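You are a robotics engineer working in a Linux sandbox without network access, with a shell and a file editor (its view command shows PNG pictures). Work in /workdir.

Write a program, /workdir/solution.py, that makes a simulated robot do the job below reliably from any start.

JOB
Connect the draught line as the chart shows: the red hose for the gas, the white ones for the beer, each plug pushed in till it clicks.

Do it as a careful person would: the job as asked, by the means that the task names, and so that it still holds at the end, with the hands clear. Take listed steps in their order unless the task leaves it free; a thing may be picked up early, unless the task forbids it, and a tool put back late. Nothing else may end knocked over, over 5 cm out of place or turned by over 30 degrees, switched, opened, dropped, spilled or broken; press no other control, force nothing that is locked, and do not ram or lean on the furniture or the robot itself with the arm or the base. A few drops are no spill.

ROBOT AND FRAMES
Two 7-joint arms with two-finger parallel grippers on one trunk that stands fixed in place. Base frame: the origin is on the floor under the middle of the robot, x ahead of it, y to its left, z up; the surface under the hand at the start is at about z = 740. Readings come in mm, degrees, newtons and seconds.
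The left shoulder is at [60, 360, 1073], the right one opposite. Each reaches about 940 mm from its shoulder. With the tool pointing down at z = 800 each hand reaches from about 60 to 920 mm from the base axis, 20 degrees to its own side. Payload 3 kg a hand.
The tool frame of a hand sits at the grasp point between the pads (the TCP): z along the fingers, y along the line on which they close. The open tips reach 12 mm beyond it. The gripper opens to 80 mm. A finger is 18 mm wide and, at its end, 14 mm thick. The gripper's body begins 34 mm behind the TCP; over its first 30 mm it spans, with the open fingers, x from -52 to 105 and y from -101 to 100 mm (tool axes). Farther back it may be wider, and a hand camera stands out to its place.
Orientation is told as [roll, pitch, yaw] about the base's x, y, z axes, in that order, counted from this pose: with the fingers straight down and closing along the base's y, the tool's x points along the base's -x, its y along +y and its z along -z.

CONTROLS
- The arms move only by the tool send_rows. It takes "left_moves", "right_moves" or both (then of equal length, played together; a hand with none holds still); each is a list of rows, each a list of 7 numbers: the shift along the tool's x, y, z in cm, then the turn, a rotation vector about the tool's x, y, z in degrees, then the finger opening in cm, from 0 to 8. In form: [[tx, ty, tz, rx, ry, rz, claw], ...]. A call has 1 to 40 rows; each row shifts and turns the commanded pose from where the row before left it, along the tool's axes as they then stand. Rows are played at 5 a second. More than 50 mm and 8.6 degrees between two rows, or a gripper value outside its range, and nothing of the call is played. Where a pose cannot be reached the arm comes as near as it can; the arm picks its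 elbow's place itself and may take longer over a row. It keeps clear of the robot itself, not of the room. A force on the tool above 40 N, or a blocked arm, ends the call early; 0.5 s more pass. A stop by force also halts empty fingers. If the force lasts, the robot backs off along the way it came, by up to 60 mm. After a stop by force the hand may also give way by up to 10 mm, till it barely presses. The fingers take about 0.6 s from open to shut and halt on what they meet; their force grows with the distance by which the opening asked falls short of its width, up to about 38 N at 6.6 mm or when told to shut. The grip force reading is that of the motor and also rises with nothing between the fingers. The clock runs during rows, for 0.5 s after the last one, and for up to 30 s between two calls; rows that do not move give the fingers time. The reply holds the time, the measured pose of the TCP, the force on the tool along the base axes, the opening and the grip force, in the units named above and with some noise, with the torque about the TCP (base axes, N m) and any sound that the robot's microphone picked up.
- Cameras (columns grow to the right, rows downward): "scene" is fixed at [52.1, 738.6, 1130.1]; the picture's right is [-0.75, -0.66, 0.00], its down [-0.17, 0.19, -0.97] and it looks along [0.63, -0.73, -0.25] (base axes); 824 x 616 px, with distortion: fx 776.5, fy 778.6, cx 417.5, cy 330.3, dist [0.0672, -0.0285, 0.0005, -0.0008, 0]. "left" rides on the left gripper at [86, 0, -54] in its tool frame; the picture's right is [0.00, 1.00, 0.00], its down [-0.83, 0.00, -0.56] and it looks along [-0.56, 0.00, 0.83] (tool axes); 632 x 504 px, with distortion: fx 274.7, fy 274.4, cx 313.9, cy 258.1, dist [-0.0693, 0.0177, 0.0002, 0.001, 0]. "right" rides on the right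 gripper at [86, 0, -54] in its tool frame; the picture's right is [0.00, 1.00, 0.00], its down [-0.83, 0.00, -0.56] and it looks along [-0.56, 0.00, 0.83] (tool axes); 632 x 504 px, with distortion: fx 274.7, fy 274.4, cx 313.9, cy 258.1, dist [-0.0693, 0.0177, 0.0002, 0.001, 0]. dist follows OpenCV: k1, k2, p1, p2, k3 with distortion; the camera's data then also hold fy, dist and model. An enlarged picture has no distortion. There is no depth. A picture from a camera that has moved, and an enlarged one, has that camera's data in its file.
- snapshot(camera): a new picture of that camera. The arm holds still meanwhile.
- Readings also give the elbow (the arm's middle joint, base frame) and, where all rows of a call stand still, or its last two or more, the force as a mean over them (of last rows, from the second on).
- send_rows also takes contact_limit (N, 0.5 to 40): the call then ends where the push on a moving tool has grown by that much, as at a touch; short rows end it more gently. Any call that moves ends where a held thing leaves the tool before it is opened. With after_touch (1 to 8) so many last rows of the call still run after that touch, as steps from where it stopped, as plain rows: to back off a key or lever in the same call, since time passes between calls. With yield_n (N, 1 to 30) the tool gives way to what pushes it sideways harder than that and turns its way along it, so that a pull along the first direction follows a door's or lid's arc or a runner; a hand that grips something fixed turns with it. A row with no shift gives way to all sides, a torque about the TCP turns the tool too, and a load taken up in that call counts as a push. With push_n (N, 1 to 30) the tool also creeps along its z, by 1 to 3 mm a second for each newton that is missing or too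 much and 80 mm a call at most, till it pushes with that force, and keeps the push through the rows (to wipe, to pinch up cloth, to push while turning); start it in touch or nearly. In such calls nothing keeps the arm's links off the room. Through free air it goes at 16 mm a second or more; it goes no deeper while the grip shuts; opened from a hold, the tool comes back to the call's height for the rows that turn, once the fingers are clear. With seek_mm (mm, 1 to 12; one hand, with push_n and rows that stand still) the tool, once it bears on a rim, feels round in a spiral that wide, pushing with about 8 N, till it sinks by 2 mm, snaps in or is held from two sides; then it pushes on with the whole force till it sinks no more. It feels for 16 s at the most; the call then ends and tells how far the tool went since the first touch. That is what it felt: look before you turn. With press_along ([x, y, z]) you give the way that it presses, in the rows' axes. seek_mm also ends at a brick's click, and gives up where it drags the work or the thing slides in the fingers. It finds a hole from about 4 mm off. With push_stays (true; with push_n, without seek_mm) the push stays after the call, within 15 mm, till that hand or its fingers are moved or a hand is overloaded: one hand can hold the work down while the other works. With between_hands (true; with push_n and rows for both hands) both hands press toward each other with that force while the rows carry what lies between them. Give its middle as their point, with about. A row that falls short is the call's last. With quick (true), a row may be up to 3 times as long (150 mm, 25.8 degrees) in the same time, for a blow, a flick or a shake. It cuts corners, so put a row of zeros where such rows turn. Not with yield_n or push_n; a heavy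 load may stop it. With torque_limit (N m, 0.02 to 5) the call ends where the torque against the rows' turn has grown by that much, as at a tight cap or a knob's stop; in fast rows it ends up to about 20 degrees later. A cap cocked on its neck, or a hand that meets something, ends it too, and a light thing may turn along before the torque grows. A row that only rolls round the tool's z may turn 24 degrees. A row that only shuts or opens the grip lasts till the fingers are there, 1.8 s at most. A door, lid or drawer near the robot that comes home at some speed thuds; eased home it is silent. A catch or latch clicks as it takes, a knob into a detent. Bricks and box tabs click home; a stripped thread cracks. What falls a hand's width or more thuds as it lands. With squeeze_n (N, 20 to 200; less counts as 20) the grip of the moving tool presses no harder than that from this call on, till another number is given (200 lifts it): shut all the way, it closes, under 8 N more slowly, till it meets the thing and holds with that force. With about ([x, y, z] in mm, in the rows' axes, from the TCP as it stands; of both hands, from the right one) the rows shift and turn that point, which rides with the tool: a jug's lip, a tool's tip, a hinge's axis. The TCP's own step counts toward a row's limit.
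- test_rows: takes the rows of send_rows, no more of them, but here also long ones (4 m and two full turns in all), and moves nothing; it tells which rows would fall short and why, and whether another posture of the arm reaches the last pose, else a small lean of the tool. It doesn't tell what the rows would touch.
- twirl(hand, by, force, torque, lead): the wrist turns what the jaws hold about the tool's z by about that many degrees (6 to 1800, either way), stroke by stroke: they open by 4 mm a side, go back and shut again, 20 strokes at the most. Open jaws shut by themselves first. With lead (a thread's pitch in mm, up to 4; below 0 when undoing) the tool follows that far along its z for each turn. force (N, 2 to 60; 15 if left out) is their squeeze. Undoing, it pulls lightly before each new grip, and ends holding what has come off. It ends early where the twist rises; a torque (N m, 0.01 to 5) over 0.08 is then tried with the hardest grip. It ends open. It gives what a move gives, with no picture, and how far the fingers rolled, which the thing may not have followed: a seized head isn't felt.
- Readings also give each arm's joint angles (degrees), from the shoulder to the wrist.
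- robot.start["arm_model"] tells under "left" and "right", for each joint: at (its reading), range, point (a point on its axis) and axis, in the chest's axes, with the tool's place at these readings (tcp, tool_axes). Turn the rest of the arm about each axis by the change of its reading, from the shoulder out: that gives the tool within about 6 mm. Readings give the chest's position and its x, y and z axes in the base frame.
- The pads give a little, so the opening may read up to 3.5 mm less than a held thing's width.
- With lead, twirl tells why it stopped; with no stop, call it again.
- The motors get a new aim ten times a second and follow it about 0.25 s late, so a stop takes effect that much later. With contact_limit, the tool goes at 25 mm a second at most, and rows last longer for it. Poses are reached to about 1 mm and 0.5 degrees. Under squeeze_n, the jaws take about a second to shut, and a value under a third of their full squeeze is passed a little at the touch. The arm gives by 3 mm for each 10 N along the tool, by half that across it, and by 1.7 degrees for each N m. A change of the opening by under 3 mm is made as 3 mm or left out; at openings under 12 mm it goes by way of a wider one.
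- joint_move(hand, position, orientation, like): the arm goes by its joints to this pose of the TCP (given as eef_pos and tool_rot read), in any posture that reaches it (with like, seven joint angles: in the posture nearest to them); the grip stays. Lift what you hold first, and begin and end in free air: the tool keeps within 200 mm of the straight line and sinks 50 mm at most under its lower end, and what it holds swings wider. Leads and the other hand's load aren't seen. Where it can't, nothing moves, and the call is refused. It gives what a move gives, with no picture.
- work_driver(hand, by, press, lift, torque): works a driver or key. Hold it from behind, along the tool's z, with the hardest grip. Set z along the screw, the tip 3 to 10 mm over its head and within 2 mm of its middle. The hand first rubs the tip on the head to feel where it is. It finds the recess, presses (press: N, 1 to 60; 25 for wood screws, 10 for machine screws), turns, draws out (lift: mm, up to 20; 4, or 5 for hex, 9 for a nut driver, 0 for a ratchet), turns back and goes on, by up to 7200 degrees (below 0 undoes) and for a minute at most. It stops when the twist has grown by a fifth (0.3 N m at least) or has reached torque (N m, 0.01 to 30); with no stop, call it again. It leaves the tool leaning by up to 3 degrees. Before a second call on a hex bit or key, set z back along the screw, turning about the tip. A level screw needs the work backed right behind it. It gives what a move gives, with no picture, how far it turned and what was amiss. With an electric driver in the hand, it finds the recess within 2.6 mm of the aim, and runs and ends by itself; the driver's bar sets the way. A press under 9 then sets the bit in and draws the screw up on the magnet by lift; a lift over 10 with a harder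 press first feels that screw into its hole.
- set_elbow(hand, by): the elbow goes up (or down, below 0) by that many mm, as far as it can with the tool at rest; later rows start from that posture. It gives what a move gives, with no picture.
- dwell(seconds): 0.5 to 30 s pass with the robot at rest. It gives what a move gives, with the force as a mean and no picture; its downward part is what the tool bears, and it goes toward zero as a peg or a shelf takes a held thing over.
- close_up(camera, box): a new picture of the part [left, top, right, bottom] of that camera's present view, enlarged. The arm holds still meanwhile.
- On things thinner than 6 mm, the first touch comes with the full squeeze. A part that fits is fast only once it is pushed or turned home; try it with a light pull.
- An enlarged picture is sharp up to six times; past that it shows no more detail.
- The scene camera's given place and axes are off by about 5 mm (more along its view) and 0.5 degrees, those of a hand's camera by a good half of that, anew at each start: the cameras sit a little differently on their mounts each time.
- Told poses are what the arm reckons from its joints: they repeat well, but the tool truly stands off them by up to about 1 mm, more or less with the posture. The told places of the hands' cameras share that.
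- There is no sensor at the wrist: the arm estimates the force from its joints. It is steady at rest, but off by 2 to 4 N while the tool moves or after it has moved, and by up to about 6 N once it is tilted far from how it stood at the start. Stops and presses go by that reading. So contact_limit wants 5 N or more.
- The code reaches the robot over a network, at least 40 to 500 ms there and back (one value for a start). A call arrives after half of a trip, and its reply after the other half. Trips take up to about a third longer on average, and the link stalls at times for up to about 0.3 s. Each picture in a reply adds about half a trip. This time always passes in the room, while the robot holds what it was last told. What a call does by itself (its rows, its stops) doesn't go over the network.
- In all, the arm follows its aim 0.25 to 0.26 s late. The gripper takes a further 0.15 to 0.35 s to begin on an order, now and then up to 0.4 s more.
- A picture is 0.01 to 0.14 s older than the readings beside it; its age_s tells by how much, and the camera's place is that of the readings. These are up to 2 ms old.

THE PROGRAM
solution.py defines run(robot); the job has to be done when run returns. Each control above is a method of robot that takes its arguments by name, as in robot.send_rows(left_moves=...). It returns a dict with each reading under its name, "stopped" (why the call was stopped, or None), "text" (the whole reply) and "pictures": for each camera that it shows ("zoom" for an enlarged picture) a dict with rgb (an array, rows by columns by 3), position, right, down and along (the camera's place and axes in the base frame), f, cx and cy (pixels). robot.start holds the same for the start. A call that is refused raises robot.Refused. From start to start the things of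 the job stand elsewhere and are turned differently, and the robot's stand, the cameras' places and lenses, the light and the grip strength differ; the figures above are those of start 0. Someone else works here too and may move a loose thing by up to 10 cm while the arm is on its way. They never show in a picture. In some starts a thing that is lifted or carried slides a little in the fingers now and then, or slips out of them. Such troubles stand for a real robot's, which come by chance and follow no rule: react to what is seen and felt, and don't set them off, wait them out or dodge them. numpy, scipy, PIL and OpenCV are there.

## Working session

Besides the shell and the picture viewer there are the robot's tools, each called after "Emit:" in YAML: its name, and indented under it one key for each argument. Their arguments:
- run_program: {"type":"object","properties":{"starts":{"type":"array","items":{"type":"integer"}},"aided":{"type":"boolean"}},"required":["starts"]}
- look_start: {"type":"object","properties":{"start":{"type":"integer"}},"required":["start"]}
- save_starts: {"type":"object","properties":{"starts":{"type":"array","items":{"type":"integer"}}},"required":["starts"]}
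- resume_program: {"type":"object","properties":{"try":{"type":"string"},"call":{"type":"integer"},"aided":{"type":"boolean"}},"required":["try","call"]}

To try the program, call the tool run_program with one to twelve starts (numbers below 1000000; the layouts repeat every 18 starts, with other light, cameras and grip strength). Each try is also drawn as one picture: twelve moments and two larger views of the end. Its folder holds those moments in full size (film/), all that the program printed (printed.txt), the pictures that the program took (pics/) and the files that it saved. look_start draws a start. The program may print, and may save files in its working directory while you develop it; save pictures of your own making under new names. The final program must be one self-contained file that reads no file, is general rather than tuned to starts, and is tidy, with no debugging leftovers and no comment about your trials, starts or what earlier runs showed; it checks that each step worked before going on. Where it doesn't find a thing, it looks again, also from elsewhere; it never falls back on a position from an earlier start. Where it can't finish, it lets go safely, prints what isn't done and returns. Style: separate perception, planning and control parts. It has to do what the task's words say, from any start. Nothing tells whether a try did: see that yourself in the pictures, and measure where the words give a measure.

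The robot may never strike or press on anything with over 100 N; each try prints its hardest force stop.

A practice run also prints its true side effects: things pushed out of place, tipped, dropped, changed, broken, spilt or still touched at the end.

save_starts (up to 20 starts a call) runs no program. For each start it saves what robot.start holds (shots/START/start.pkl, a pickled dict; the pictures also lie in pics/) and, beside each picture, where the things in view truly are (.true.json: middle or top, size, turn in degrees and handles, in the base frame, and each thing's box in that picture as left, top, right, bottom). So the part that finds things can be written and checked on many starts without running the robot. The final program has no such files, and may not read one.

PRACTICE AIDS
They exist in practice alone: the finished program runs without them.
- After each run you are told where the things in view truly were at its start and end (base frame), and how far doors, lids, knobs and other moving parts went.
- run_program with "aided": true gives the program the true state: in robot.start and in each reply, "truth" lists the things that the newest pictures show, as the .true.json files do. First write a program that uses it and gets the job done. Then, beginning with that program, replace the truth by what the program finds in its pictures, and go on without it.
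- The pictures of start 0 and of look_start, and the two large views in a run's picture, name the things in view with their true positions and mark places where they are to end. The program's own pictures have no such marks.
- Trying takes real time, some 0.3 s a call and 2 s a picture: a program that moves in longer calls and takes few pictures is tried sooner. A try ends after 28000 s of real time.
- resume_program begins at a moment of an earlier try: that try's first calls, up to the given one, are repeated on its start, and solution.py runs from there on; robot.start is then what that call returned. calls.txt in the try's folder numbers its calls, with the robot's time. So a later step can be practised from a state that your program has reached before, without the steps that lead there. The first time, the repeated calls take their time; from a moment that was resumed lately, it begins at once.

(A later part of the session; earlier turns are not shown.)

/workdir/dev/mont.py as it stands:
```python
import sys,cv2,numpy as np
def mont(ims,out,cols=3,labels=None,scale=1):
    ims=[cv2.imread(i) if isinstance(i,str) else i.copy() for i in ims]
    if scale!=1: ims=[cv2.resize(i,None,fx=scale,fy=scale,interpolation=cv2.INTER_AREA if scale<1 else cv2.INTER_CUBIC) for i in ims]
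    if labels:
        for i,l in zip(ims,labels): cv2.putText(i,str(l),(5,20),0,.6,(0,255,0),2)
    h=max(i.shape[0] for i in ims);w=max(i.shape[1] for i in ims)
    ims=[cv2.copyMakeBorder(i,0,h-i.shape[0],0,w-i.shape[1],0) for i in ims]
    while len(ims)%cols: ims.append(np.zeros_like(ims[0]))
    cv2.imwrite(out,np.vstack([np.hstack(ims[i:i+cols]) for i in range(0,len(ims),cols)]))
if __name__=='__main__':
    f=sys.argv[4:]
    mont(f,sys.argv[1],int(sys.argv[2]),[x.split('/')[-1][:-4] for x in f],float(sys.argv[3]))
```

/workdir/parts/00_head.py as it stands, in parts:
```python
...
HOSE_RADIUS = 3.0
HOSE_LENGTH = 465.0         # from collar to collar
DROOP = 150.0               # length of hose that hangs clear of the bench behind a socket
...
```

```bash
cd /workdir && cat parts/20_perception.py
```

```text
# ---------------------------------------------------------------------------------------------
# Perception
# ---------------------------------------------------------------------------------------------

def sample(image, uv):
    """Bilinear samples of a one-channel image at (column, row) places."""
    return ndimage.map_coordinates(image, [uv[..., 1], uv[..., 0]], order=1, mode="constant")


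def ramp(value, low, high):
    return np.clip((value - low) / (high - low), 0.0, 1.0)


class View:
    """A hand camera's picture, placed by the tool's pose and the camera's mount on the tool."""

    def __init__(self, picture, tool_position, tool_axes, mount):
        self.picture, self.tool_position, self.tool_axes = picture, tool_position, tool_axes
        self.rgb = picture["rgb"]
        self.focal = np.array([picture["f"], picture.get("fy", picture["f"])])
        self.centre = np.array([picture["cx"], picture["cy"]])
        self.dist = np.array(picture.get("dist", np.zeros(5)), float)
        self.place(mount)

    def place(self, mount):
        """`mount` holds the camera's place in the tool frame and a small turn off its told axes."""
        self.position = self.tool_position + self.tool_axes @ mount[:3]
        told = np.array([self.picture[k] for k in ("right", "down", "along")], float)
        turn = Rotation.from_rotvec(self.tool_axes @ mount[3:], degrees=True)
        self.axes = (turn * Rotation.from_matrix(told.T)).as_matrix().T

    def project(self, points):
        q = (np.asarray(points) - self.position) @ self.axes.T
        x, y = (np.clip(q[..., i] / np.maximum(q[..., 2], 1.0), -2.0, 2.0) for i in (0, 1))
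        k1, k2, p1, p2, k3 = self.dist
        r2 = x * x + y * y
        radial = 1 + r2 * (k1 + r2 * (k2 + r2 * k3))
        return np.stack([x * radial + 2 * p1 * x * y + p2 * (r2 + 2 * x * x),
                         y * radial + 2 * p2 * x * y + p1 * (r2 + 2 * y * y)],
                        axis=-1) * self.focal + self.centre

    def rays(self, uv):
        seen = ((np.reshape(uv, (-1, 2)) - self.centre) / self.focal)[:, None]
        flat = cv2.undistortPointsIter(seen, np.eye(3), self.dist, None, None, (3, 30, 1e-8))[:, 0]
        d = np.c_[flat, np.ones(len(flat))] @ self.axes
        return d / np.linalg.norm(d, axis=1, keepdims=True)

    def rectify(self, origin, column_step, row_step, size):
        """The picture laid out on a plane; black where the plane is out of view."""
        rows, columns = np.mgrid[:size[1], :size[0]]
        uv = self.project(origin + columns[..., None] * column_step + rows[..., None] * row_step)
        return cv2.remap(self.rgb, uv.astype(np.float32), None, cv2.INTER_LINEAR).astype(np.float32)


def slide_to_plane(eye, points, axis, value):
    """Where the lines from `eye` through `points` meet the plane on which that axis has `value`."""
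    d = points - eye
    return eye + d * ((value - eye[..., axis]) / d[..., axis])[..., None]


# --- Sockets ---

def find_filter(view):
    """Rough (x, y) of the foot of the blue filter's front, or None."""
    image = cv2.GaussianBlur(view.rgb, (0, 0), 1.2).astype(float) + 4
    blue = (image[..., 2] > 1.3 * image[..., 0]) & (image[..., 2] > 1.1 * image[..., 1])
    labels, count = ndimage.label(ndimage.binary_opening(blue, np.ones((5, 5))))
    if not count:
        return None
    rows, columns = np.nonzero(labels == 1 + np.bincount(labels.ravel())[1:].argmax())
    if len(rows) < 500:
        return None
    spots = slide_to_plane(view.position, view.position + view.rays(np.c_[columns, rows]), 2, BENCH_Z)
    front = np.percentile(spots[:, 0], 1)
    return np.array([front, np.median(spots[spots[:, 0] < front + 25, 1])])


def colour_name(rgb):
    red, green, blue = rgb + 4.0
    if blue > 1.25 * red:
        return "blue"
    if red > 1.3 * blue and red - blue > 16:
        return "red" if green - blue < 0.25 * (red - blue) else "wood"
    return "black"


def find_rings(view, face_x):
    """Pixel place and surrounding colour of each socket ring on an upright face near `face_x`."""
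    scale, half = 0.5, 29
    radius = np.hypot(*np.mgrid[-half:half + 1, -half:half + 1]) * scale
    inner, outer = RING_RADII
    pattern = ramp(radius, inner - 0.25, inner + 0.25) * ramp(radius, outer + 0.25, outer - 0.25)
    origin = np.array([face_x, view.position[1] - 400, BENCH_Z + 130])
    image = view.rectify(origin, scale * Y, -scale * Z, (1600, 320))
    match = cv2.matchTemplate(image.min(axis=2), cv2.GaussianBlur(np.float32(pattern), (0, 0), 1.3),
                              cv2.TM_CCOEFF_NORMED)
    peaks = (match == ndimage.maximum_filter(match, 41)) & (match > 0.66)
    rings = []
    for v, u in np.argwhere(peaks[1:-1, 1:-1]) + 1:
        patch = image[v:v + 2 * half + 1, u:u + 2 * half + 1]
        if not patch.max(axis=2).all():
            continue
        du, dv = ((c - a) / (2 * (2 * b - a - c)) for a, b, c in (match[v, u - 1:u + 2], match[v - 1:v + 2, u]))
        spot = origin + scale * ((u + du + half) * Y - (v + dv + half) * Z)
        rings.append((view.project(spot), np.median(patch[radius > outer + 2], axis=0)))
    return rings


def ring_rays(views, face_x):
    """One record for each ring in each view: (side, view, ray, colour round it)."""
    return [(side, view, view.rays(uv)[0], rgb)
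            for side in views for view in views[side] for uv, rgb in find_rings(view, face_x)]


def meet_face(seen, face_x):
    eyes = np.array([view.position for _, view, _, _ in seen])
    return slide_to_plane(eyes, eyes + np.array([ray for _, _, ray, _ in seen]), 0, face_x)


def sweep_face(views, guess_x):
    """The x of the plane on which the rings of the several views fall together."""
    seen = [s for offset in (-30, 0, 30) for s in ring_rays(views, guess_x + offset)]
    if len(seen) < 10:
        raise Trouble("no sockets in view")

    def agreement(x):
        spots = meet_face(seen, x)
        return np.exp(-((spots[:, None] - spots) ** 2).sum(axis=2) / 50).sum()
    return max(np.arange(guess_x - 80, guess_x + 80, 2.0), key=agreement)


def name_sockets(ys, colours):
    """Port names of sockets that are listed from left to right."""
    groups = [[0]]
    for i in range(1, len(ys)):
        if colours[i] == colours[i - 1] and ys[i - 1] - ys[i] < 80:
            groups[-1].append(i)
        else:
            groups.append([i])
    names = [name for g in groups for name in PORTS.get((colours[g[0]], len(g)), (None,) * len(g))]
    if sorted(filter(None, names)) != sorted(COLOUR_OF):
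        raise Trouble("not every socket was found")
    return names


def measure_sockets(views, mounts, guess_x):
    """Fit the row of sockets and both camera mounts to the rings seen from several poses.

    Returns the sockets as each arm reckons them, {side: {port: place}}, and the mounts.
    """
    face_x = sweep_face(views, guess_x)
    seen = ring_rays(views, face_x)
    spots = meet_face(seen, face_x)
    level = np.median(spots[:, 2])
    order = [i for i in np.argsort(-spots[:, 1]) if abs(spots[i, 2] - level) < 12]
    groups = np.split(order, 1 + np.flatnonzero(-np.diff(spots[order, 1]) > 14))
    groups = [g for g in groups if len(g) >= 3]
    ys = [np.median(spots[g, 1]) for g in groups]
    names = name_sockets(ys, [colour_name(np.median([seen[i][3] for i in g], axis=0)) for g in groups])

    sides = list(views)
    used = [seen[i] for g in groups for i in g]
    socket = np.concatenate([[k] * len(g) for k, g in enumerate(groups)])
    arm = np.array([sides.index(s[0]) for s in used])
    eyes = np.array([s[1].position for s in used])
    axes = np.array([s[1].tool_axes for s in used])
    rays = np.array([s[2] for s in used])
    spread = np.tile([3.0, 3.0, 3.0, 0.3, 0.3, 0.3, 0.8, 0.8, 0.8], len(sides))

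    def unpack(p):
        row = np.c_[np.full(len(ys), p[0]), p[2:2 + len(ys)], np.full(len(ys), p[1])]
        per_arm = p[2 + len(ys):].reshape(len(sides), 9)
        return row[None] + per_arm[:, None, 6:], per_arm[:, :6]

    def residuals(p):
        places, change = unpack(p)
        shift, turn = (np.einsum("nij,nj->ni", axes, c) for c in (change[arm, :3], np.radians(change[arm, 3:])))
        miss = np.cross(places[arm, socket] - eyes - shift, rays + np.cross(turn, rays))
        return np.r_[miss.ravel() / 0.5, p[2 + len(ys):] / spread]

    fit = optimize.least_squares(residuals, np.r_[face_x, level, ys, 0 * spread], loss="soft_l1")
    if np.median(np.abs(fit.fun)) > 1.5:
        raise Trouble("the views of the sockets disagree")
    places, change = unpack(fit.x)
    return ({side: {name: place for name, place in zip(names, row) if name} for side, row in zip(sides, places)},
            {side: mounts[side] + c for side, c in zip(sides, change)})


# --- The bench from above ---

@dataclass
class End:
    """One end of a hose: a plug that lies loose, or one that sits in the socket `port`."""
    centre: np.ndarray
    yaw: float
    port: str = None
    doubt: float = 0.0

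    @property
    def tail(self):
        return self.centre - PLUG_TAIL * heading(self.yaw)


@dataclass
class Hose:
    """A hose from the collar of ends[0] on; ends[1] is None where that plug was not seen."""
    colour: str
    ends: tuple
    points: np.ndarray
    certainty: float = 0.0

    def reversed(self):
        return Hose(self.colour, self.ends[::-1], self.points[::-1], self.certainty)

    @property
    def ports(self):
        return [end.port for end in self.ends if end and end.port]


def seated_end(port, place):
    return End(place - PLUG_HALF * X, 0.0, port)


def colour_maps(image, reach):
    """How white and how red each pixel is (0 to 1), in an image that is scaled to the mat's grey."""
    darkest = image.min(axis=2)
    ground = cv2.morphologyEx(cv2.blur(darkest, (3, 3)), cv2.MORPH_OPEN, np.ones((reach, reach), np.uint8))
    ground = np.clip(cv2.blur(ground, (reach, reach)), 0.6, 1.3)
    white = ramp(darkest / ground, 1.3, 1.7) * ramp(darkest / (image.max(axis=2) + 1e-3), 0.6, 0.72)
    red = ramp(image[..., 0] / (image[..., 1:].max(axis=2) + 0.1), 1.45, 1.95)
    return {"white": white, "red": red}


class BenchMap:
    """The bench in front of the appliances at 1 mm a pixel, from pictures that share one viewpoint."""
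    LEVEL = BENCH_Z + 5
    DEPTH = 400

    def __init__(self, tiles, face_x, y_range):
        self.eye = tiles[0].position
        self.face_x = face_x
        self.origin = np.array([face_x - self.DEPTH, y_range[0], self.LEVEL])
        size = (int(y_range[1] - y_range[0]), self.DEPTH + 40)
        total, weight = 0.0, 1e-6
        for tile in tiles:
            image = tile.rectify(self.origin, Y, X, size)
            inside = ndimage.binary_erosion(image.any(axis=2), iterations=2)
            mat = np.median(image[150:self.DEPTH - 20][inside[150:self.DEPTH - 20]], axis=0)
            share = ndimage.distance_transform_edt(inside)[..., None] ** 2
            total, weight = total + share * image / mat, weight + share
        self.image = np.float32(total / weight)
        self.shown = colour_maps(self.image, 31)
        self.maps = {colour: shown.copy() for colour, shown in self.shown.items()}
        for shown in self.maps.values():
            shown[self.DEPTH + 1:] = 0

    def pixel(self, points):
        return (slide_to_plane(self.eye, np.asarray(points), 2, self.LEVEL) - self.origin)[..., 1::-1]

    def point(self, uv, z):
        flat = self.origin + uv[..., :1] * Y + uv[..., 1:] * X
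        return slide_to_plane(self.eye, flat, 2, z)

    def free_area(self):
        """(front x, right y, left y) of the bare mat; edges or other things bound it."""
        image = cv2.blur(self.image, (3, 3))
        grey = (image.min(axis=2) > 0.8 * image.max(axis=2)) & (image[..., 1] > 0.5)
        free = (grey | (ndimage.maximum_filter(self.maps["red"], 7) > 0.5))[:self.DEPTH - 5]
        middle = free.shape[1] // 2

        def run_out(share, limit):
            stops = np.flatnonzero(ndimage.median_filter(share, 5) < limit)
            return stops[0] if len(stops) else len(share)
        front = len(free) - run_out(free[::-1, middle - 250:middle + 250].mean(axis=1), 0.7)
        share = free[front + 5:].mean(axis=0)
        right, left = middle - run_out(share[middle::-1], 0.6), middle + run_out(share[middle:], 0.8)
        return self.origin[0] + front, self.origin[1] + right, self.origin[1] + left

    def holds_plug(self, end, colour):
        """Whether a plug of that colour stands out of the socket, hard by the face."""
        body = end.centre + np.array([[u, v, 6.0] for u in (-10, -5, 0, 5) for v in (-4, 0, 4)])
        return sample(self.shown[colour], self.pixel(body)).mean() > 0.6

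    def evidence(self, colour):
        """The map of one colour, undecided where a hose of the other one may hide it."""
        other = self.maps["red" if colour == "white" else "white"]
        return np.maximum(self.maps[colour], 0.62 * ndimage.maximum_filter(other, 3))


def grid(us, vs):
    return np.array(list(itertools.product(us, vs)), float)


def find_plugs(bench, colour, seated):
    """Loose plugs of a colour, best first: a thick oblong with a hose at one end only."""
    own, shown = bench.maps[colour], bench.evidence(colour)
    body = grid(range(-12, 13, 3), range(-6, 7, 3))
    beside = np.r_[grid(range(-12, 13, 4), (-12.5, 12.5)), grid((-20, -23, 20, 23), (-8, 8))]
    behind, ahead = grid((-19, -23, -27, -31, -35, -39), (0,)), grid((36, 39, 42), (0,))
    spots = np.argwhere(cv2.blur(own, (11, 11))[::2, ::2] > 0.55)[:, ::-1] * 2.0
    yaws = np.arange(0, 360, 7.5)
    scores = np.zeros((len(yaws), len(spots)))
    for row, yaw in zip(scores, np.radians(yaws)):
        turn = np.array([[np.sin(yaw), np.cos(yaw)], [np.cos(yaw), -np.sin(yaw)]])
        row[:] = sum(weight * sample(image, spots[:, None] + part @ turn).mean(axis=1) for weight, image, part in
                     ((1.0, shown, body), (-0.6, own, beside), (0.15, shown, behind), (-0.1, own, ahead)))
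    taken = [bench.pixel(end.centre) for end in seated]
    plugs = []
    for i in np.argsort(-scores.max(axis=0, initial=0)):
        score = scores[:, i].max()
        if score < 0.82 or len(plugs) == 8:
            break
        if all(np.linalg.norm(spots[i] - t) > 14 for t in taken):
            taken.append(spots[i])
            plugs.append(End(bench.point(spots[i], BENCH_Z + PLUG_RADIUS), wrap(yaws[scores[:, i].argmax()]),
                             doubt=1.0 - float(ramp(score, 0.85, 1.03))))
    return plugs


def follow(shown, start, angle, goals, outside):
    """Beam search along a hose in the map.

    `goals` are (pixel, angle) at which it may end. Returns {goal index: [(cost, pixels)]};
    the index None stands for running off the mat.
    """
    step = 4.0
    turns = np.radians(np.arange(-21, 22, 3.5))
    place, angle, cost = start[None], np.array([angle]), np.zeros(1)
    history, arrivals = [], {}
    for n in range(1, int(1.2 * HOSE_LENGTH / step)):
        parent = np.repeat(np.arange(len(place)), len(turns))
        turn = np.tile(turns, len(place))
        angle = angle[parent] + turn
        ahead = np.c_[np.cos(angle), np.sin(angle)]
        across = ahead[:, ::-1] * [-1, 1]
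        place = place[parent] + step * ahead
        far_left, left, middle, right, far_right = (sample(shown, place + k * across) for k in (-5, -1.8, 0, 1.8, 5))
        cost = (cost[parent] + 3.0 * (1 - (left + middle + right) / 3) ** 2
                + 0.15 * np.minimum(far_left, far_right) + (4.0 if n > 2 else 1.0) * turn ** 2)
        order = np.argsort(cost)
        order = order[cost[order] < min(cost[order[0]] + 14, 45)]
        if not len(order):
            break
        cell = np.round(np.c_[place[order] / 1.3, angle[order] / 0.12]).astype(int) @ [1 << 24, 1 << 12, 1]
        order = order[np.sort(np.unique(cell, return_index=True)[1])]
        region = np.round(place[order] / 8).astype(int) @ [1 << 12, 1]
        by_region = np.argsort(region, kind="stable")
        rank = np.arange(len(order)) - np.searchsorted(region[by_region], region[by_region])
        order = order[np.sort(by_region[rank < 20])][:400]
        place, angle, cost = place[order], angle[order], cost[order]
        history.append((place, parent[order]))
        for k, (goal, goal_angle) in enumerate(goals):
            total = cost + ((place - goal) ** 2).sum(axis=1) / 8 + 8 * (1 - np.cos(angle - goal_angle))
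            i = total.argmin()
            if total[i] - cost[i] < 6:
                arrivals.setdefault(k, []).append((total[i], n, i))
        off = np.flatnonzero(outside(place))
        if len(off):
            arrivals.setdefault(None, []).append((cost[off[0]], n, off[0]))

    def path(n, i):
        pixels = []
        for places, parents in history[n - 1::-1]:
            pixels.append(places[i])
            i = parents[i]
        return np.array(pixels + [start])[::-1]
    return {k: [(c, path(n, i)) for c, n, i in found] for k, found in arrivals.items()}


def lift_trace(bench, pixels, first, last):
    """The trace in space: on the bench, but for the stretches that hang from a socket."""
    s = arc_lengths(pixels)
    z = np.full(len(s), BENCH_Z + HOSE_RADIUS)
    for end, distance in ((first, s), (last, s[-1] - s)):
        if end:
            reach = DROOP if end.port else 50.0
            rise = end.centre[2] - BENCH_Z - HOSE_RADIUS
            z = np.maximum(z, BENCH_Z + HOSE_RADIUS + rise * np.cos(np.pi / 2 * ramp(distance, 0, reach)) ** 2)
    return bench.point(pixels, z)


def pairings(free, links):
    """Every way of choosing links among the ends `free` that uses no end twice."""
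    if not free:
        yield ()
        return
    first, rest = free[0], free[1:]
    yield from pairings(rest, links)
    for other in (None,) + rest:
        if (first, other) in links:
            for more in pairings(tuple(k for k in rest if k != other), links):
                yield ((first, other),) + more


def trace_hoses(bench, colour, ends, area, known):
    """Join the ends into hoses that are smooth, of the right length and cover what is seen.

    `known` are the hoses of the last look: plugs that have not moved likely keep their mates.
    """
    front, right, _ = area
    shown = bench.evidence(colour)
    goals = []
    for end in ends:
        tail, centre = bench.pixel([end.tail, end.centre])
        goals.append((tail, np.arctan2(*(centre - tail)[::-1])))

    def outside(uv):
        return (uv[:, 0] < right - bench.origin[1] - 2) | (uv[:, 1] < front - bench.origin[0] - 2)

    def unmoved(end):
        return next((k for k, hose in enumerate(known) for old in hose.ends if old and hose.colour == colour
                     and np.linalg.norm(old.centre - end.centre) < 6 and abs(wrap(old.yaw - end.yaw)) < 20), None)

    links = {}
    for i, (tail, angle) in enumerate(goals):
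        for j, found in follow(shown, tail, angle + np.pi, goals, outside).items():
            if j == i:
                continue
            key = (i, j) if j is None or i < j else (j, i)
            for cost, pixels in found:
                points = lift_trace(bench, pixels, ends[i], None if j is None else ends[j])
                excess = arc_lengths(points)[-1] - HOSE_LENGTH
                if j is None:
                    cost += 14 + max(excess, 0) / 4 - 0.02 * len(pixels)
                else:
                    cost += min((excess / 9) ** 2, abs(excess) / 3, 12 if outside(pixels).sum() > 5 else np.inf)
                    if unmoved(ends[i]) is not None and unmoved(ends[j]) is not None:
                        cost += -4 if unmoved(ends[i]) == unmoved(ends[j]) else 4
                if cost < links.get(key, (np.inf,))[0]:
                    links[key] = (cost, pixels, points if key[0] == i else points[::-1])

    marks = np.argwhere(ndimage.binary_erosion(bench.maps[colour] > 0.6)[::2, ::2])[:, ::-1] * 2.0
    for end in ends:
        axis = bench.pixel(end.centre + np.outer(np.arange(-20, 31, 5), heading(end.yaw)))
        marks = marks[cKDTree(axis).query(marks)[0] > 11]
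    covers = {key: cKDTree(link[1]).query(marks)[0] < 4.5 for key, link in links.items()}

    def total(choice):
        used = {k for key in choice for k in key}
        covered = np.any([covers[key] for key in choice], axis=0)
        return (sum(links[key][0] for key in choice) - 0.12 * covered.sum()
                + sum(25 * (1 - end.doubt) for k, end in enumerate(ends) if k not in used))

    count = sum(row[0] == colour for row in CHART)
    ranked = sorted(((total(c), c) for c in pairings(tuple(range(len(ends))), links)
                     if sum(1 if j is not None else 0.5 for _, j in c) <= count), key=lambda r: r[0])
    lowest, best = ranked[0]
    return [Hose(colour, (ends[i], None if j is None else ends[j]), links[i, j][2],
                 next(cost for cost, c in ranked if (i, j) not in c) - lowest) for i, j in best]


# --- A plug from close by ---

def plug_outline(view, centre, axis):
    """Points on the outline of a plug's body in a view, their outward normals, and pixels per mm."""
    side = np.cross(Z, axis)
    side /= np.linalg.norm(side)
    a = np.arange(16)[:, None] * np.pi / 8
    rim = PLUG_RADIUS * (np.cos(a) * side + np.sin(a) * np.cross(axis, side))
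    corners = view.project(np.r_[centre + rim + PLUG_HALF * axis, centre + rim - PLUG_HALF * axis])
    hull = corners[cv2.convexHull(np.float32(corners), returnPoints=False)[:, 0]]
    hull = np.r_[hull, hull[:1]]
    ring = along_curve(hull, np.linspace(0, arc_lengths(hull)[-1], 120, endpoint=False))
    tangent = np.roll(ring, -1, axis=0) - np.roll(ring, 1, axis=0)
    normals = tangent[:, ::-1] * [1, -1] / np.linalg.norm(tangent, axis=1, keepdims=True)
    return ring, normals, view.focal[0] / ((centre - view.position) @ view.axes[2])


def close_map(view, colour):
    """How much each pixel of a close view looks like a plug of that colour."""
    image = cv2.GaussianBlur(view.rgb, (0, 0), 1.0).astype(np.float32)
    darkest = image.min(axis=2)
    if colour == "red":
        return ramp(image[..., 0] / (image[..., 1:].max(axis=2) + 6), 1.3, 1.9)
    mat, bright = np.percentile(darkest, [35, 97])
    return ramp(darkest, mat + 0.15 * (bright - mat), mat + 0.5 * (bright - mat))


def fit_plug(views, colour, centre, yaw, search):
    """Fit a plug's outline to close views, from a guess that is within `search` mm.

    Returns its centre, its axis and the contrast (0 to 1) along the outline in each view.
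    """
    maps = [close_map(view, colour) for view in views]
    frame = np.array([heading(yaw), heading(yaw + 90), Z])

    def pose(p):
        pitch = np.radians(p[4])
        return centre + p[:3] @ frame, np.cos(pitch) * heading(yaw + p[3]) + np.sin(pitch) * Z

    def contrasts(p, widths):
        out = []
        for view, image in zip(views, maps):
            ring, normals, scale = plug_outline(view, *pose(p))
            steps = np.multiply.outer(widths, scale * normals)
            inner, outer = sample(image, ring - steps), sample(image, ring + steps)
            out.append((inner * (1 - 0.7 * outer)).mean())
        return np.array(out)

    def cost(p, widths):
        height = centre[2] + p[2] - BENCH_Z - PLUG_RADIUS
        raised = 0.002 * height ** 2 + 0.0002 * p[4] ** 2 if len(views) == 1 else 0.002 * abs(height) + 0.001 * abs(p[4])
        return raised - contrasts(p, widths).mean()

    offsets = np.arange(-search, search + 0.1, 2.0)
    p = min((np.array([u, v, 0, 0, 0.0]) for u in offsets for v in offsets), key=lambda p: cost(p, (1.5, 3.0)))
    for widths, size in (((1.0, 2.0, 3.0), 2.0), ((0.4, 0.9), 0.6)):
        simplex = np.r_[[p], p + size * np.diag([1, 1, 0.5, 3, 1.5])]
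        p = optimize.minimize(cost, p, args=(widths,), method="Nelder-Mead",
                              options=dict(initial_simplex=simplex, xatol=0.05, fatol=1e-4)).x
    return (*pose(p), contrasts(p, (1.0, 2.0)))
```

```bash
cd /workdir && cat dev/lib.py dev/t8.py dev/base.py dev/kin.py dev/e6.py
```

```text
import glob,pickle,sys,time,json,os
sys.path.insert(0,'/workdir/dev')
for _f in sorted(glob.glob('/workdir/parts/*.py')): exec(compile(open(_f).read(),_f,'exec'))
from mont import mont
np.set_printoptions(precision=1,suppress=True,linewidth=200)
SH={0:(0,0),1:(-50,-50),2:(0,50),3:(50,50),4:(0,-50),5:(100,100),6:(-50,50),7:(50,100),8:(50,-50),9:(100,0),10:(100,50),11:(100,-50),12:(50,50),13:(100,-50),14:(100,100),15:(100,50),16:(100,0),17:(-50,0)}
def draw(b,hoses,ends=(),area=None):
    im=np.clip(b.image[:,:,::-1]*85,0,255).astype(np.uint8).copy()
    cols=[(0,160,0),(255,60,0),(200,0,200),(0,200,255),(255,255,0),(0,100,255),(100,100,255)]
    for h,c in zip(hoses,cols):
        cv2.polylines(im,[np.int32(b.pixel(h.points).round())],False,c,1)
        u=b.pixel(h.points[len(h.points)//2]).astype(int)
        cv2.putText(im,'%d/%d'%(arc_lengths(h.points)[-1],h.certainty),(int(u[0])+4,int(u[1])-4),0,.45,(0,255,255))
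    for e in ends:
        a,t=b.pixel([e.centre,e.centre+PLUG_TIP*heading(e.yaw)]).round().astype(int).tolist()
        cv2.line(im,a,t,(0,255,0),1);cv2.circle(im,a,3,(0,0,0) if e.doubt<.3 else (0,0,255),-1)
    if area:
        f,r,l=area;p=b.pixel([[b.face_x,r,745],[f,r,745],[f,l,745],[b.face_x,l,745]]);cv2.polylines(im,[np.int32(p)],False,(0,255,0))
    return im
exec(open('/workdir/dev/lib.py').read())
ims=[]
for f in sorted(glob.glob('runs/008*/data.pkl')):
    st=int(f.split('start')[1].split('/')[0]);dx,dy=SH[st];off=np.array([dx,dy,0])
    V=pickle.load(open(f,'rb'))['views'];t=time.time()
    M={s:np.array([86,0,-54.6,0,0,0]) for s in('left','right')}
    mk=lambda v:View(v['pic'],v['p'],v['R'],M[v['side']])
    g=find_filter(mk(V[0]))
    S,M=measure_sockets({s:[mk(v) for v in V if v['tag']=='cal' and v['side']==s] for s in M},M,g[0])
    print(st,g-off[:2],S['left']['KEG GAS']-off,S['right']['FILTER OUT']-off,M['left'],M['right'],round(time.time()-t,1));t=time.time()
    fx=S['left']['KEG GAS'][0]
    b=BenchMap([mk(v) for v in V if v['tag']=='tile'],fx,(dy-380,dy+410));area=b.free_area()
    H=[];E=[]
    for c in('red','white'):
        e=find_plugs(b,c,[]);E+=e;H+=trace_hoses(b,c,e,area,[])
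    print('   area',np.array(area)-[dx,dy,dy],'doubt',[round(e.doubt,1) for e in E],[(int(arc_lengths(h.points)[-1]),int(h.certainty)) for h in H],round(time.time()-t,1))
    ims.append(draw(b,H,E,area))
    tr=[np.array(t['centre']) for v in V if v['tag']=='survey' for t in v['truth'] if t['name']=='hose plug']
    PV=[mk(v) for v in V if v['tag']=='plug']
    for k,col in((0,'red'),(2,'white')):
        c0=tr[0 if k==0 else 6];e=min(E,key=lambda e:np.linalg.norm(e.centre-c0));t=time.time()
        c,a,q=fit_plug(PV[k:k+1],col,e.centre,e.yaw,6);c2,a2,q2=fit_plug(PV[k:k+2],col,c,yaw_of(a),2)
        F=np.array([heading(yaw_of(a)),heading(yaw_of(a)+90),Z])
        print('   ',col,F@(e.centre-c0),F@(c-c0),F@(c2-c0),np.array([e.yaw,yaw_of(a),yaw_of(a2),np.degrees(a2[2])]),(q*100).round(),(q2*100).round(),round(time.time()-t,1))
mont(ims,'view/m.png',2)
import numpy as np, cv2, pickle
LOG=open('log.txt','w')
def print(*a): LOG.write(' '.join(map(str,a))+'\n');LOG.flush()
from scipy.spatial.transform import Rotation as Rot
np.set_printoptions(precision=1,suppress=True)
R0=np.diag([-1.,1,-1])
def rot_of(rpy): return Rot.from_euler('xyz',rpy,degrees=True).as_matrix()@R0
def rpy_of(R): return Rot.from_matrix(R@R0.T).as_euler('xyz',degrees=True)
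def grip_rot(yaw,tilt,roll=0): return Rot.from_euler('ZXY',[yaw,roll,-tilt],degrees=True).as_matrix()@R0
class Arm:
    def __init__(s,robot,side,shared):
        s.robot=robot;s.side=side;s.sh=shared;s.claw=shared['last'][side+'_grip_width']/10
        s.claw=min(8.0,s.claw) if s.claw>3 else 0
        s.cp=s.p;s.cR=s.R
    @property
    def p(s): return np.array(s.sh['last'][s.side+'_eef_pos'],float)
    @property
    def R(s): return rot_of(s.sh['last'][s.side+'_tool_rot'])
    def rows(s,p,R,step=40,turn=8,claw=None):
        p0=s.cp; Ra=s.cR
        rv=Rot.from_matrix(Ra.T@R).as_rotvec()
        n=int(max(1,np.ceil(np.linalg.norm(p-p0)/step),np.ceil(np.degrees(np.linalg.norm(rv))/turn)))
        out=[];Rc=Ra
        for i in range(n):
            out.append([*(Rc.T@(p-p0)/n/10),*np.degrees(rv/n),s.claw if claw is None else claw])
            Rc=Rc@Rot.from_rotvec(rv/n).as_matrix()
        return [[float(v) for v in r] for r in out]
    def send(s,rows,**k):
        r=s.robot.send_rows(**{s.side+'_moves':rows},**k)
        s.sh['last']=r; s.claw=rows[-1][6]
        for w in rows:
            s.cp=s.cp+s.cR@np.array(w[:3])*10; s.cR=s.cR@Rot.from_rotvec(np.radians(w[3:6])).as_matrix()
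        if r['stopped'] or np.linalg.norm(s.cp-s.p)>3 or 'push_n' in k: s.cp=s.p;s.cR=s.R
        extra=[l for l in r['text'].split('\n') if not l.startswith(('t:','left_','right_','chest','left joints','right joints'))]
        print(s.side,s.p,r[s.side+'_tool_rot'],'J',[int(a) for a in r[s.side+'_joint angles']],'F',r[s.side+'_force'],'w',r[s.side+'_grip_width'],'t',r['t'],extra)
        return r
    def go(s,p,rpy,claw=None,step=40,turn=8,**k):
        R=rot_of(rpy) if np.ndim(rpy)==1 else rpy
        rows=s.rows(np.array(p,float),R,claw=claw,step=step,turn=turn)
        for i in range(0,len(rows),40): r=s.send(rows[i:i+40],**k)
        return r
    def jump(s,p,R):
        p=np.array(p,float)
        k=Kin(s.robot.start['arm_model'][s.side],np.array(s.robot.start['chest position']))
        sg=1 if s.side=='right' else -1
        az=sg*np.degrees(np.arctan2(p[1]-k.pt[0,1],p[0]-k.pt[0,0]));yaw=rpy_of(R)[2]
        q,e=k.ik(p,R,[az,10,0,120,0,50,az-sg*yaw])
        try:
            r=s.robot.joint_move(hand=s.side,position=[float(v) for v in p],orientation=[float(v) for v in rpy_of(R)],like=[float(v) for v in q])
        except s.robot.Refused as x:
            print('REFUSED',x,q,e);return s.go(p,R)
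        s.sh['last']=r;s.cp=p;s.cR=R
        extra=[l for l in r['text'].split('\n') if not l.startswith(('t:','left_','right_','chest','left joints','right joints'))]
        print('jump',s.side,p,s.p,r[s.side+'_tool_rot'],q,round(e,1),r[s.side+'_joint angles'],r['t'],extra)
    def grip(s,w,n=1,**k): return s.send([[0,0,0,0,0,0,w]]*n,**k)
def keep(name,r):
    pickle.dump(r,open(name+'.pkl','wb'))
def plugs(r): return [(t['centre'],t['yaw'],t['tilt']) for t in r['truth'] if t['name']=='hose plug']
import numpy as np
from scipy.spatial.transform import Rotation as Rot
class Kin:
    def __init__(s,model,chest):
        s.at=np.array(model['at'],float);s.lim=np.array(model['range'],float)
        s.pt=np.array(model['point'],float)+chest
        s.ax=np.array(model['axis'],float);s.ax/=np.linalg.norm(s.ax,axis=1,keepdims=True)
        s.tcp=np.array(model['tcp'],float)+chest;s.Rt=np.array(model['tool_axes'],float).T
    def fk(s,q):
        Rs=Rot.from_rotvec(s.ax*np.radians(q-s.at)[:,None]).as_matrix()
        R=np.eye(3);t=np.zeros(3);pts=[];axs=[]
        for Ri,a,p in zip(Rs,s.ax,s.pt):
            pts.append(R@p+t);axs.append(R@a)
            t=t+R@(p-Ri@p);R=R@Ri
        return R@s.tcp+t,R@s.Rt,np.array(pts),np.array(axs)
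    def step(s,q,p,R,bias=0.):
        pc,Rc,pts,axs=s.fk(q)
        J=np.vstack([np.cross(axs,pc-pts).T/300,axs.T])
        e=np.r_[(p-pc)/300,Rot.from_matrix(R@Rc.T).as_rotvec()]
        Ji=J.T@np.linalg.inv(J@J.T+1e-4*np.eye(6))
        pull=np.zeros(7);pull[2]=-np.radians(q[2])*bias
        dq=Ji@e+(np.eye(7)-Ji@J)@pull
        dq*=min(1,.35/max(abs(dq).max(),1e-9))
        return np.clip(q+np.degrees(dq),s.lim[:,0]+3,s.lim[:,1]-3),np.linalg.norm(e)*300
    def ik(s,p,R,q,bias=.5,n=40):
        q=np.array(q,float)
        for i in range(n): q,e=s.step(q,p,R,bias)
        return q,e
def rough(c):
    im=cv2.GaussianBlur(c.rgb,(0,0),1.2).astype(float)+4
    m=((im[...,2]>1.35*im[...,0])&(im[...,2]>1.1*im[...,1])).astype(np.uint8)
    m=cv2.morphologyEx(m,cv2.MORPH_OPEN,np.ones((5,5)))
    n,l,st,_=cv2.connectedComponentsWithStats(m)
    k=1+st[1:,4].argmax()
    v,u=np.nonzero(l==k);P=c.plane(np.c_[u,v],2,740)
    x=np.percentile(P[:,0],1);near=P[P[:,0]<x+25]
    return x,np.median(near[:,1])
def run(robot):
    sh={'last':robot.start}
    L=Arm(robot,'left',sh);Rr=Arm(robot,'right',sh)
    data={'start':{k:v for k,v in robot.start.items() if k!='pictures'},'views':[]}
    def snap(A,tag,box=None):
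        r=robot.snapshot(camera=A.side) if box is None else robot.close_up(camera=A.side,box=[int(b) for b in box])
        pic=list(r['pictures'].values())[0]
        data['views'].append(dict(tag=tag,side=A.side,pic=pic,p=A.p,R=A.R,truth=r.get('truth'),q=sh['last'][A.side+'_joint angles']))
        return r,Cam(pic)
    L.go([380,450,1100],[0,0,0]);Rr.go([450,-150,1080],[0,0,0])
    r,c=snap(Rr,'rough');fx,fy=rough(c);print(fx,fy)
    def aim(A,target,dist,yaw,tilt,roll):
        R=grip_rot(yaw,tilt,roll)
        along=R@np.array([-0.45,0,0.893])
        p=np.array(target)-dist*along-R@np.array([86,0,-54])
        A.jump(p,R)
    for A,y0,s in ((Rr,fy,1),(L,fy+340,-1)):
        t=lambda dy:[fx,y0+s*dy,790]
        for tgt,dist,yaw,tilt,roll in ((t(-20),270,0,25,0),(t(-50),260,-30*s,22,0),(t(110),260,0,28,0),(t(80),280,35*s,22,0),(t(100),280,0,12,22*s),(t(0),280,0,12,-22*s)):
            aim(A,tgt,dist,yaw,tilt,roll);snap(A,'cal')
        if A is Rr: A.go([380,-450,1100],[0,0,0])
    yc=fy+165
    A=L if yc>20 else Rr
    if A is Rr: L.go([380,450,1100],[0,0,0])
    R=grip_rot(0,-8)
    A.jump(np.array([fx-225,yc,1160])-R@np.array([86,0,-54]),R)
    r,c=snap(A,'survey');tr=r['truth']
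    for ya,yb in ((-375,10),(-10,375)):
      for xa,xb in ((-335,0),):
        uv=c.proj([[fx+x,yc+y,745] for x in (xa,xb) for y in (ya,yb)])
        box=[max(0,uv[:,0].min()),max(0,uv[:,1].min()),min(632,uv[:,0].max()),min(504,uv[:,1].max())];print(box)
        snap(A,'tile',box)
    pl=[t for t in tr if t['name']=='hose plug']
    for i,A,B in ((0,L,Rr),(6,Rr,L)):
        B.go([380,450*(1 if B is L else -1),1100],[0,0,0])
        c0=np.array(pl[min(i,len(pl)-1)]['centre']);yaw=-90 if A is L else 90
        for h,tilt in ((130,0),(140,28)):
            R=grip_rot(yaw,tilt)
            A.jump(c0+[0,0,h],R)
            c=Cam(dict(rgb=None,position=A.p+A.R@[86,0,-54],right=A.R@[0,1,0],down=A.R@[-.8257,0,-.5643],along=A.R@[-.5643,0,.8257],f=274.7,cx=313.9,cy=258.1))
            u,v=c.proj(c0)[0];v=max(v,70)
            snap(A,'plug',[u-88,v-70,u+88,v+70])
    print(robot.test_rows(right_moves=[[0,0,-5,0,0,0,8],[0,0,0,0,0,90,8],[-30,0,0,0,0,0,8],[-60,0,0,0,0,0,8]]))
    print(robot.test_rows(right_moves=[[0,0,-5,0,0,0,8]]))
    pickle.dump(data,open('data.pkl','wb'))
```

```bash
cd /workdir && sed -i 's/^HOSE_LENGTH = 465.0 /HOSE_LENGTH = 438.0 /' parts/00_head.py && python3 dev/t8.py; cat dev/mont.py
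```

```text
10 [ 692.8 -150.3] [690.  199.6 792.8] [ 689.4 -172.5  790.9] [ 81.9   1.2 -53.6   0.3   0.    0.2] [ 87.8  -1.2 -55.1   0.   -0.3  -0. ] 4.4
   area [ 402. -325.  378.] doubt [0.0, 0.0, 1.0, 1.0, 0.0, 0.0, 0.0, 0.0, 0.0, 0.0, 0.8, 0.8] [(434, 28), (433, 10), (436, 10), (440, 85)] 2.7
    red [-5.7  2.3  0.3] [-5.2  1.2  2.3] [-5.3  1.   5.6] [-97.5 -99.2 -97.5 -21. ] [85.] [93. 91.] 0.7
    white [-4.1 -1.7 -0.7] [-4.6  1.3  1.9] [-2.1  1.4  2.4] [127.5 131.3 118.4 -27.5] [73.] [80. 78.] 0.6
11 [ 698.  -152.8] [689.9 198.9 791.8] [ 689.9 -173.3  792.8] [ 84.8   1.9 -57.   -0.1  -0.3  -0. ] [ 89.2   2.5 -59.5  -0.   -0.2  -0.1] 4.7
   area [ 401.9 -325.   379. ] doubt [0.0, 0.0, 0.0, 0.0, 0.0, 0.0, 0.0, 0.0, 0.7, 1.0] [(443, 101), (435, 106), (436, 104), (430, 25)] 1.9
    red [-5.6  2.   0.3] [-5.  -0.5  2.4] [-4.2 -0.3  3.3] [-82.5 -82.1 -83.9 -19.9] [84.] [92. 89.] 0.5
    white [-5.7 -0.6 -2.7] [-2.5 -0.7 -0.4] [-1.6 -0.6  0.9] [120.  116.1 111.1 -13.1] [75.] [78. 78.] 0.4
14 [ 700.3 -148.3] [691.4 199.3 791.6] [ 690.3 -174.   791.6] [ 86.1   1.  -54.2   0.   -0.    0.2] [ 87.8  -1.4 -55.6   0.1   0.1  -0. ] 4.3
   area [ 404.4 -326.   376. ] doubt [0.0, 0.0, 0.9, 0.9, 1.0, 0.0, 0.0, 0.0, 0.0, 0.0, 0.0, 0.4, 1.0] [(431, 29), (445, 97), (438, 26), (433, 28)] 2.3
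    red [-4.2  2.8  0.3] [-5.   1.2  1.2] [-3.4  1.3  1.8] [-82.5 -86.2 -87.  -14.8] [80.] [87. 84.] 0.5
    white [-4.9 -1.6  0.3] [-2.5  0.9  0.5] [-3.6  0.7  4.6] [ 82.5  81.5  82.4 -17.8] [79.] [83. 82.] 0.4
17 [ 697.  -147.1] [689.2 199.1 791.5] [ 690.5 -174.2  791.7] [ 90.7   1.7 -53.7   0.   -0.1   0. ] [ 85.4  -3.9 -54.8   0.3  -0.1  -0.4] 4.4
   area [ 402.2 -326.   375. ] doubt [0.0, 0.0, 1.0, 1.0, 0.0, 0.0, 0.0, 0.0, 0.0, 0.0, 0.7, 0.8] [(432, 28), (433, 13), (437, 79), (443, 13)] 2.2
    red [-3.4  2.7  0.3] [-4.6  0.7  1.7] [-4.8  0.5  4.4] [-105.  -102.7 -101.   -18.2] [85.] [92. 91.] 0.5
    white [-5.3 -1.   0.3] [-2.9  0.4  1. ] [-3.9  0.2  5.5] [ 82.5  83.3  84.7 -19.4] [79.] [84. 83.] 0.7
6 [ 690.7 -151.4] [691.  198.8 790.9] [ 690.1 -174.1  792.1] [ 88.9   0.8 -54.5   0.1  -0.1   0.1] [ 83.4   2.6 -53.   -0.1  -0.3  -0. ] 4.1
   area [ 402. -325.  378.] doubt [0.0, 0.0, 1.0, 0.0, 0.0, 0.0, 0.0, 0.0, 0.0, 0.1, 0.7] [(437, 27), (443, 107), (434, 22), (433, 72)] 1.9
    red [-3.2  2.3  0.3] [-5.1  1.4  3. ] [-5.3  1.4  3.6] [-52.5 -54.6 -60.3 -11.3] [80.] [80. 76.] 0.5
    white [-4.5 -1.4  0.3] [-2.7  0.1  0.3] [-4.1  0.6  5. ] [105.  102.1 100.1 -16. ] [75.] [76. 77.] 0.4
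7 [ 696.7 -138. ] [689.9 199.3 792.3] [ 689.7 -173.4  791.8] [ 87.9  -0.5 -51.4   0.1  -0.3  -0.2] [ 90.2   0.7 -54.8  -0.3  -0.5   0. ] 4.2
   area [ 401.9 -325.   379. ] doubt [0.0, 0.2, 0.8, 0.0, 0.0, 0.0, 0.0, 0.0, 0.0, 0.8, 0.9] [(435, 91), (435, 29), (433, 4), (440, 4)] 2.0
    red [-7.8  1.9  0.3] [-4.  1.  1.] [-4.7  0.9  4.5] [-90.  -89.2 -89.4 -14.7] [88.] [92. 91.] 0.4
    white [-2.4  0.1  0.3] [-3.7 -0.4  1.5] [-4.5 -0.2  5.5] [ 90.   90.2  89.9 -18.4] [78.] [84. 82.] 0.5
import sys,cv2,numpy as np
def mont(ims,out,cols=3,labels=None,scale=1):
    ims=[cv2.imread(i) if isinstance(i,str) else i.copy() for i in ims]
    if scale!=1: ims=[cv2.resize(i,None,fx=scale,fy=scale,interpolation=cv2.INTER_AREA if scale<1 else cv2.INTER_CUBIC) for i in ims]
    if labels:
        for i,l in zip(ims,labels): cv2.putText(i,str(l),(5,20),0,.6,(0,255,0),2)
    h=max(i.shape[0] for i in ims);w=max(i.shape[1] for i in ims)
    ims=[cv2.copyMakeBorder(i,0,h-i.shape[0],0,w-i.shape[1],0) for i in ims]
    while len(ims)%cols: ims.append(np.zeros_like(ims[0]))
    cv2.imwrite(out,np.vstack([np.hstack(ims[i:i+cols]) for i in range(0,len(ims),cols)]))
if __name__=='__main__':
    f=sys.argv[4:]
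    mont(f,sys.argv[1],int(sys.argv[2]),[x.split('/')[-1][:-4] for x in f],float(sys.argv[3]))
```

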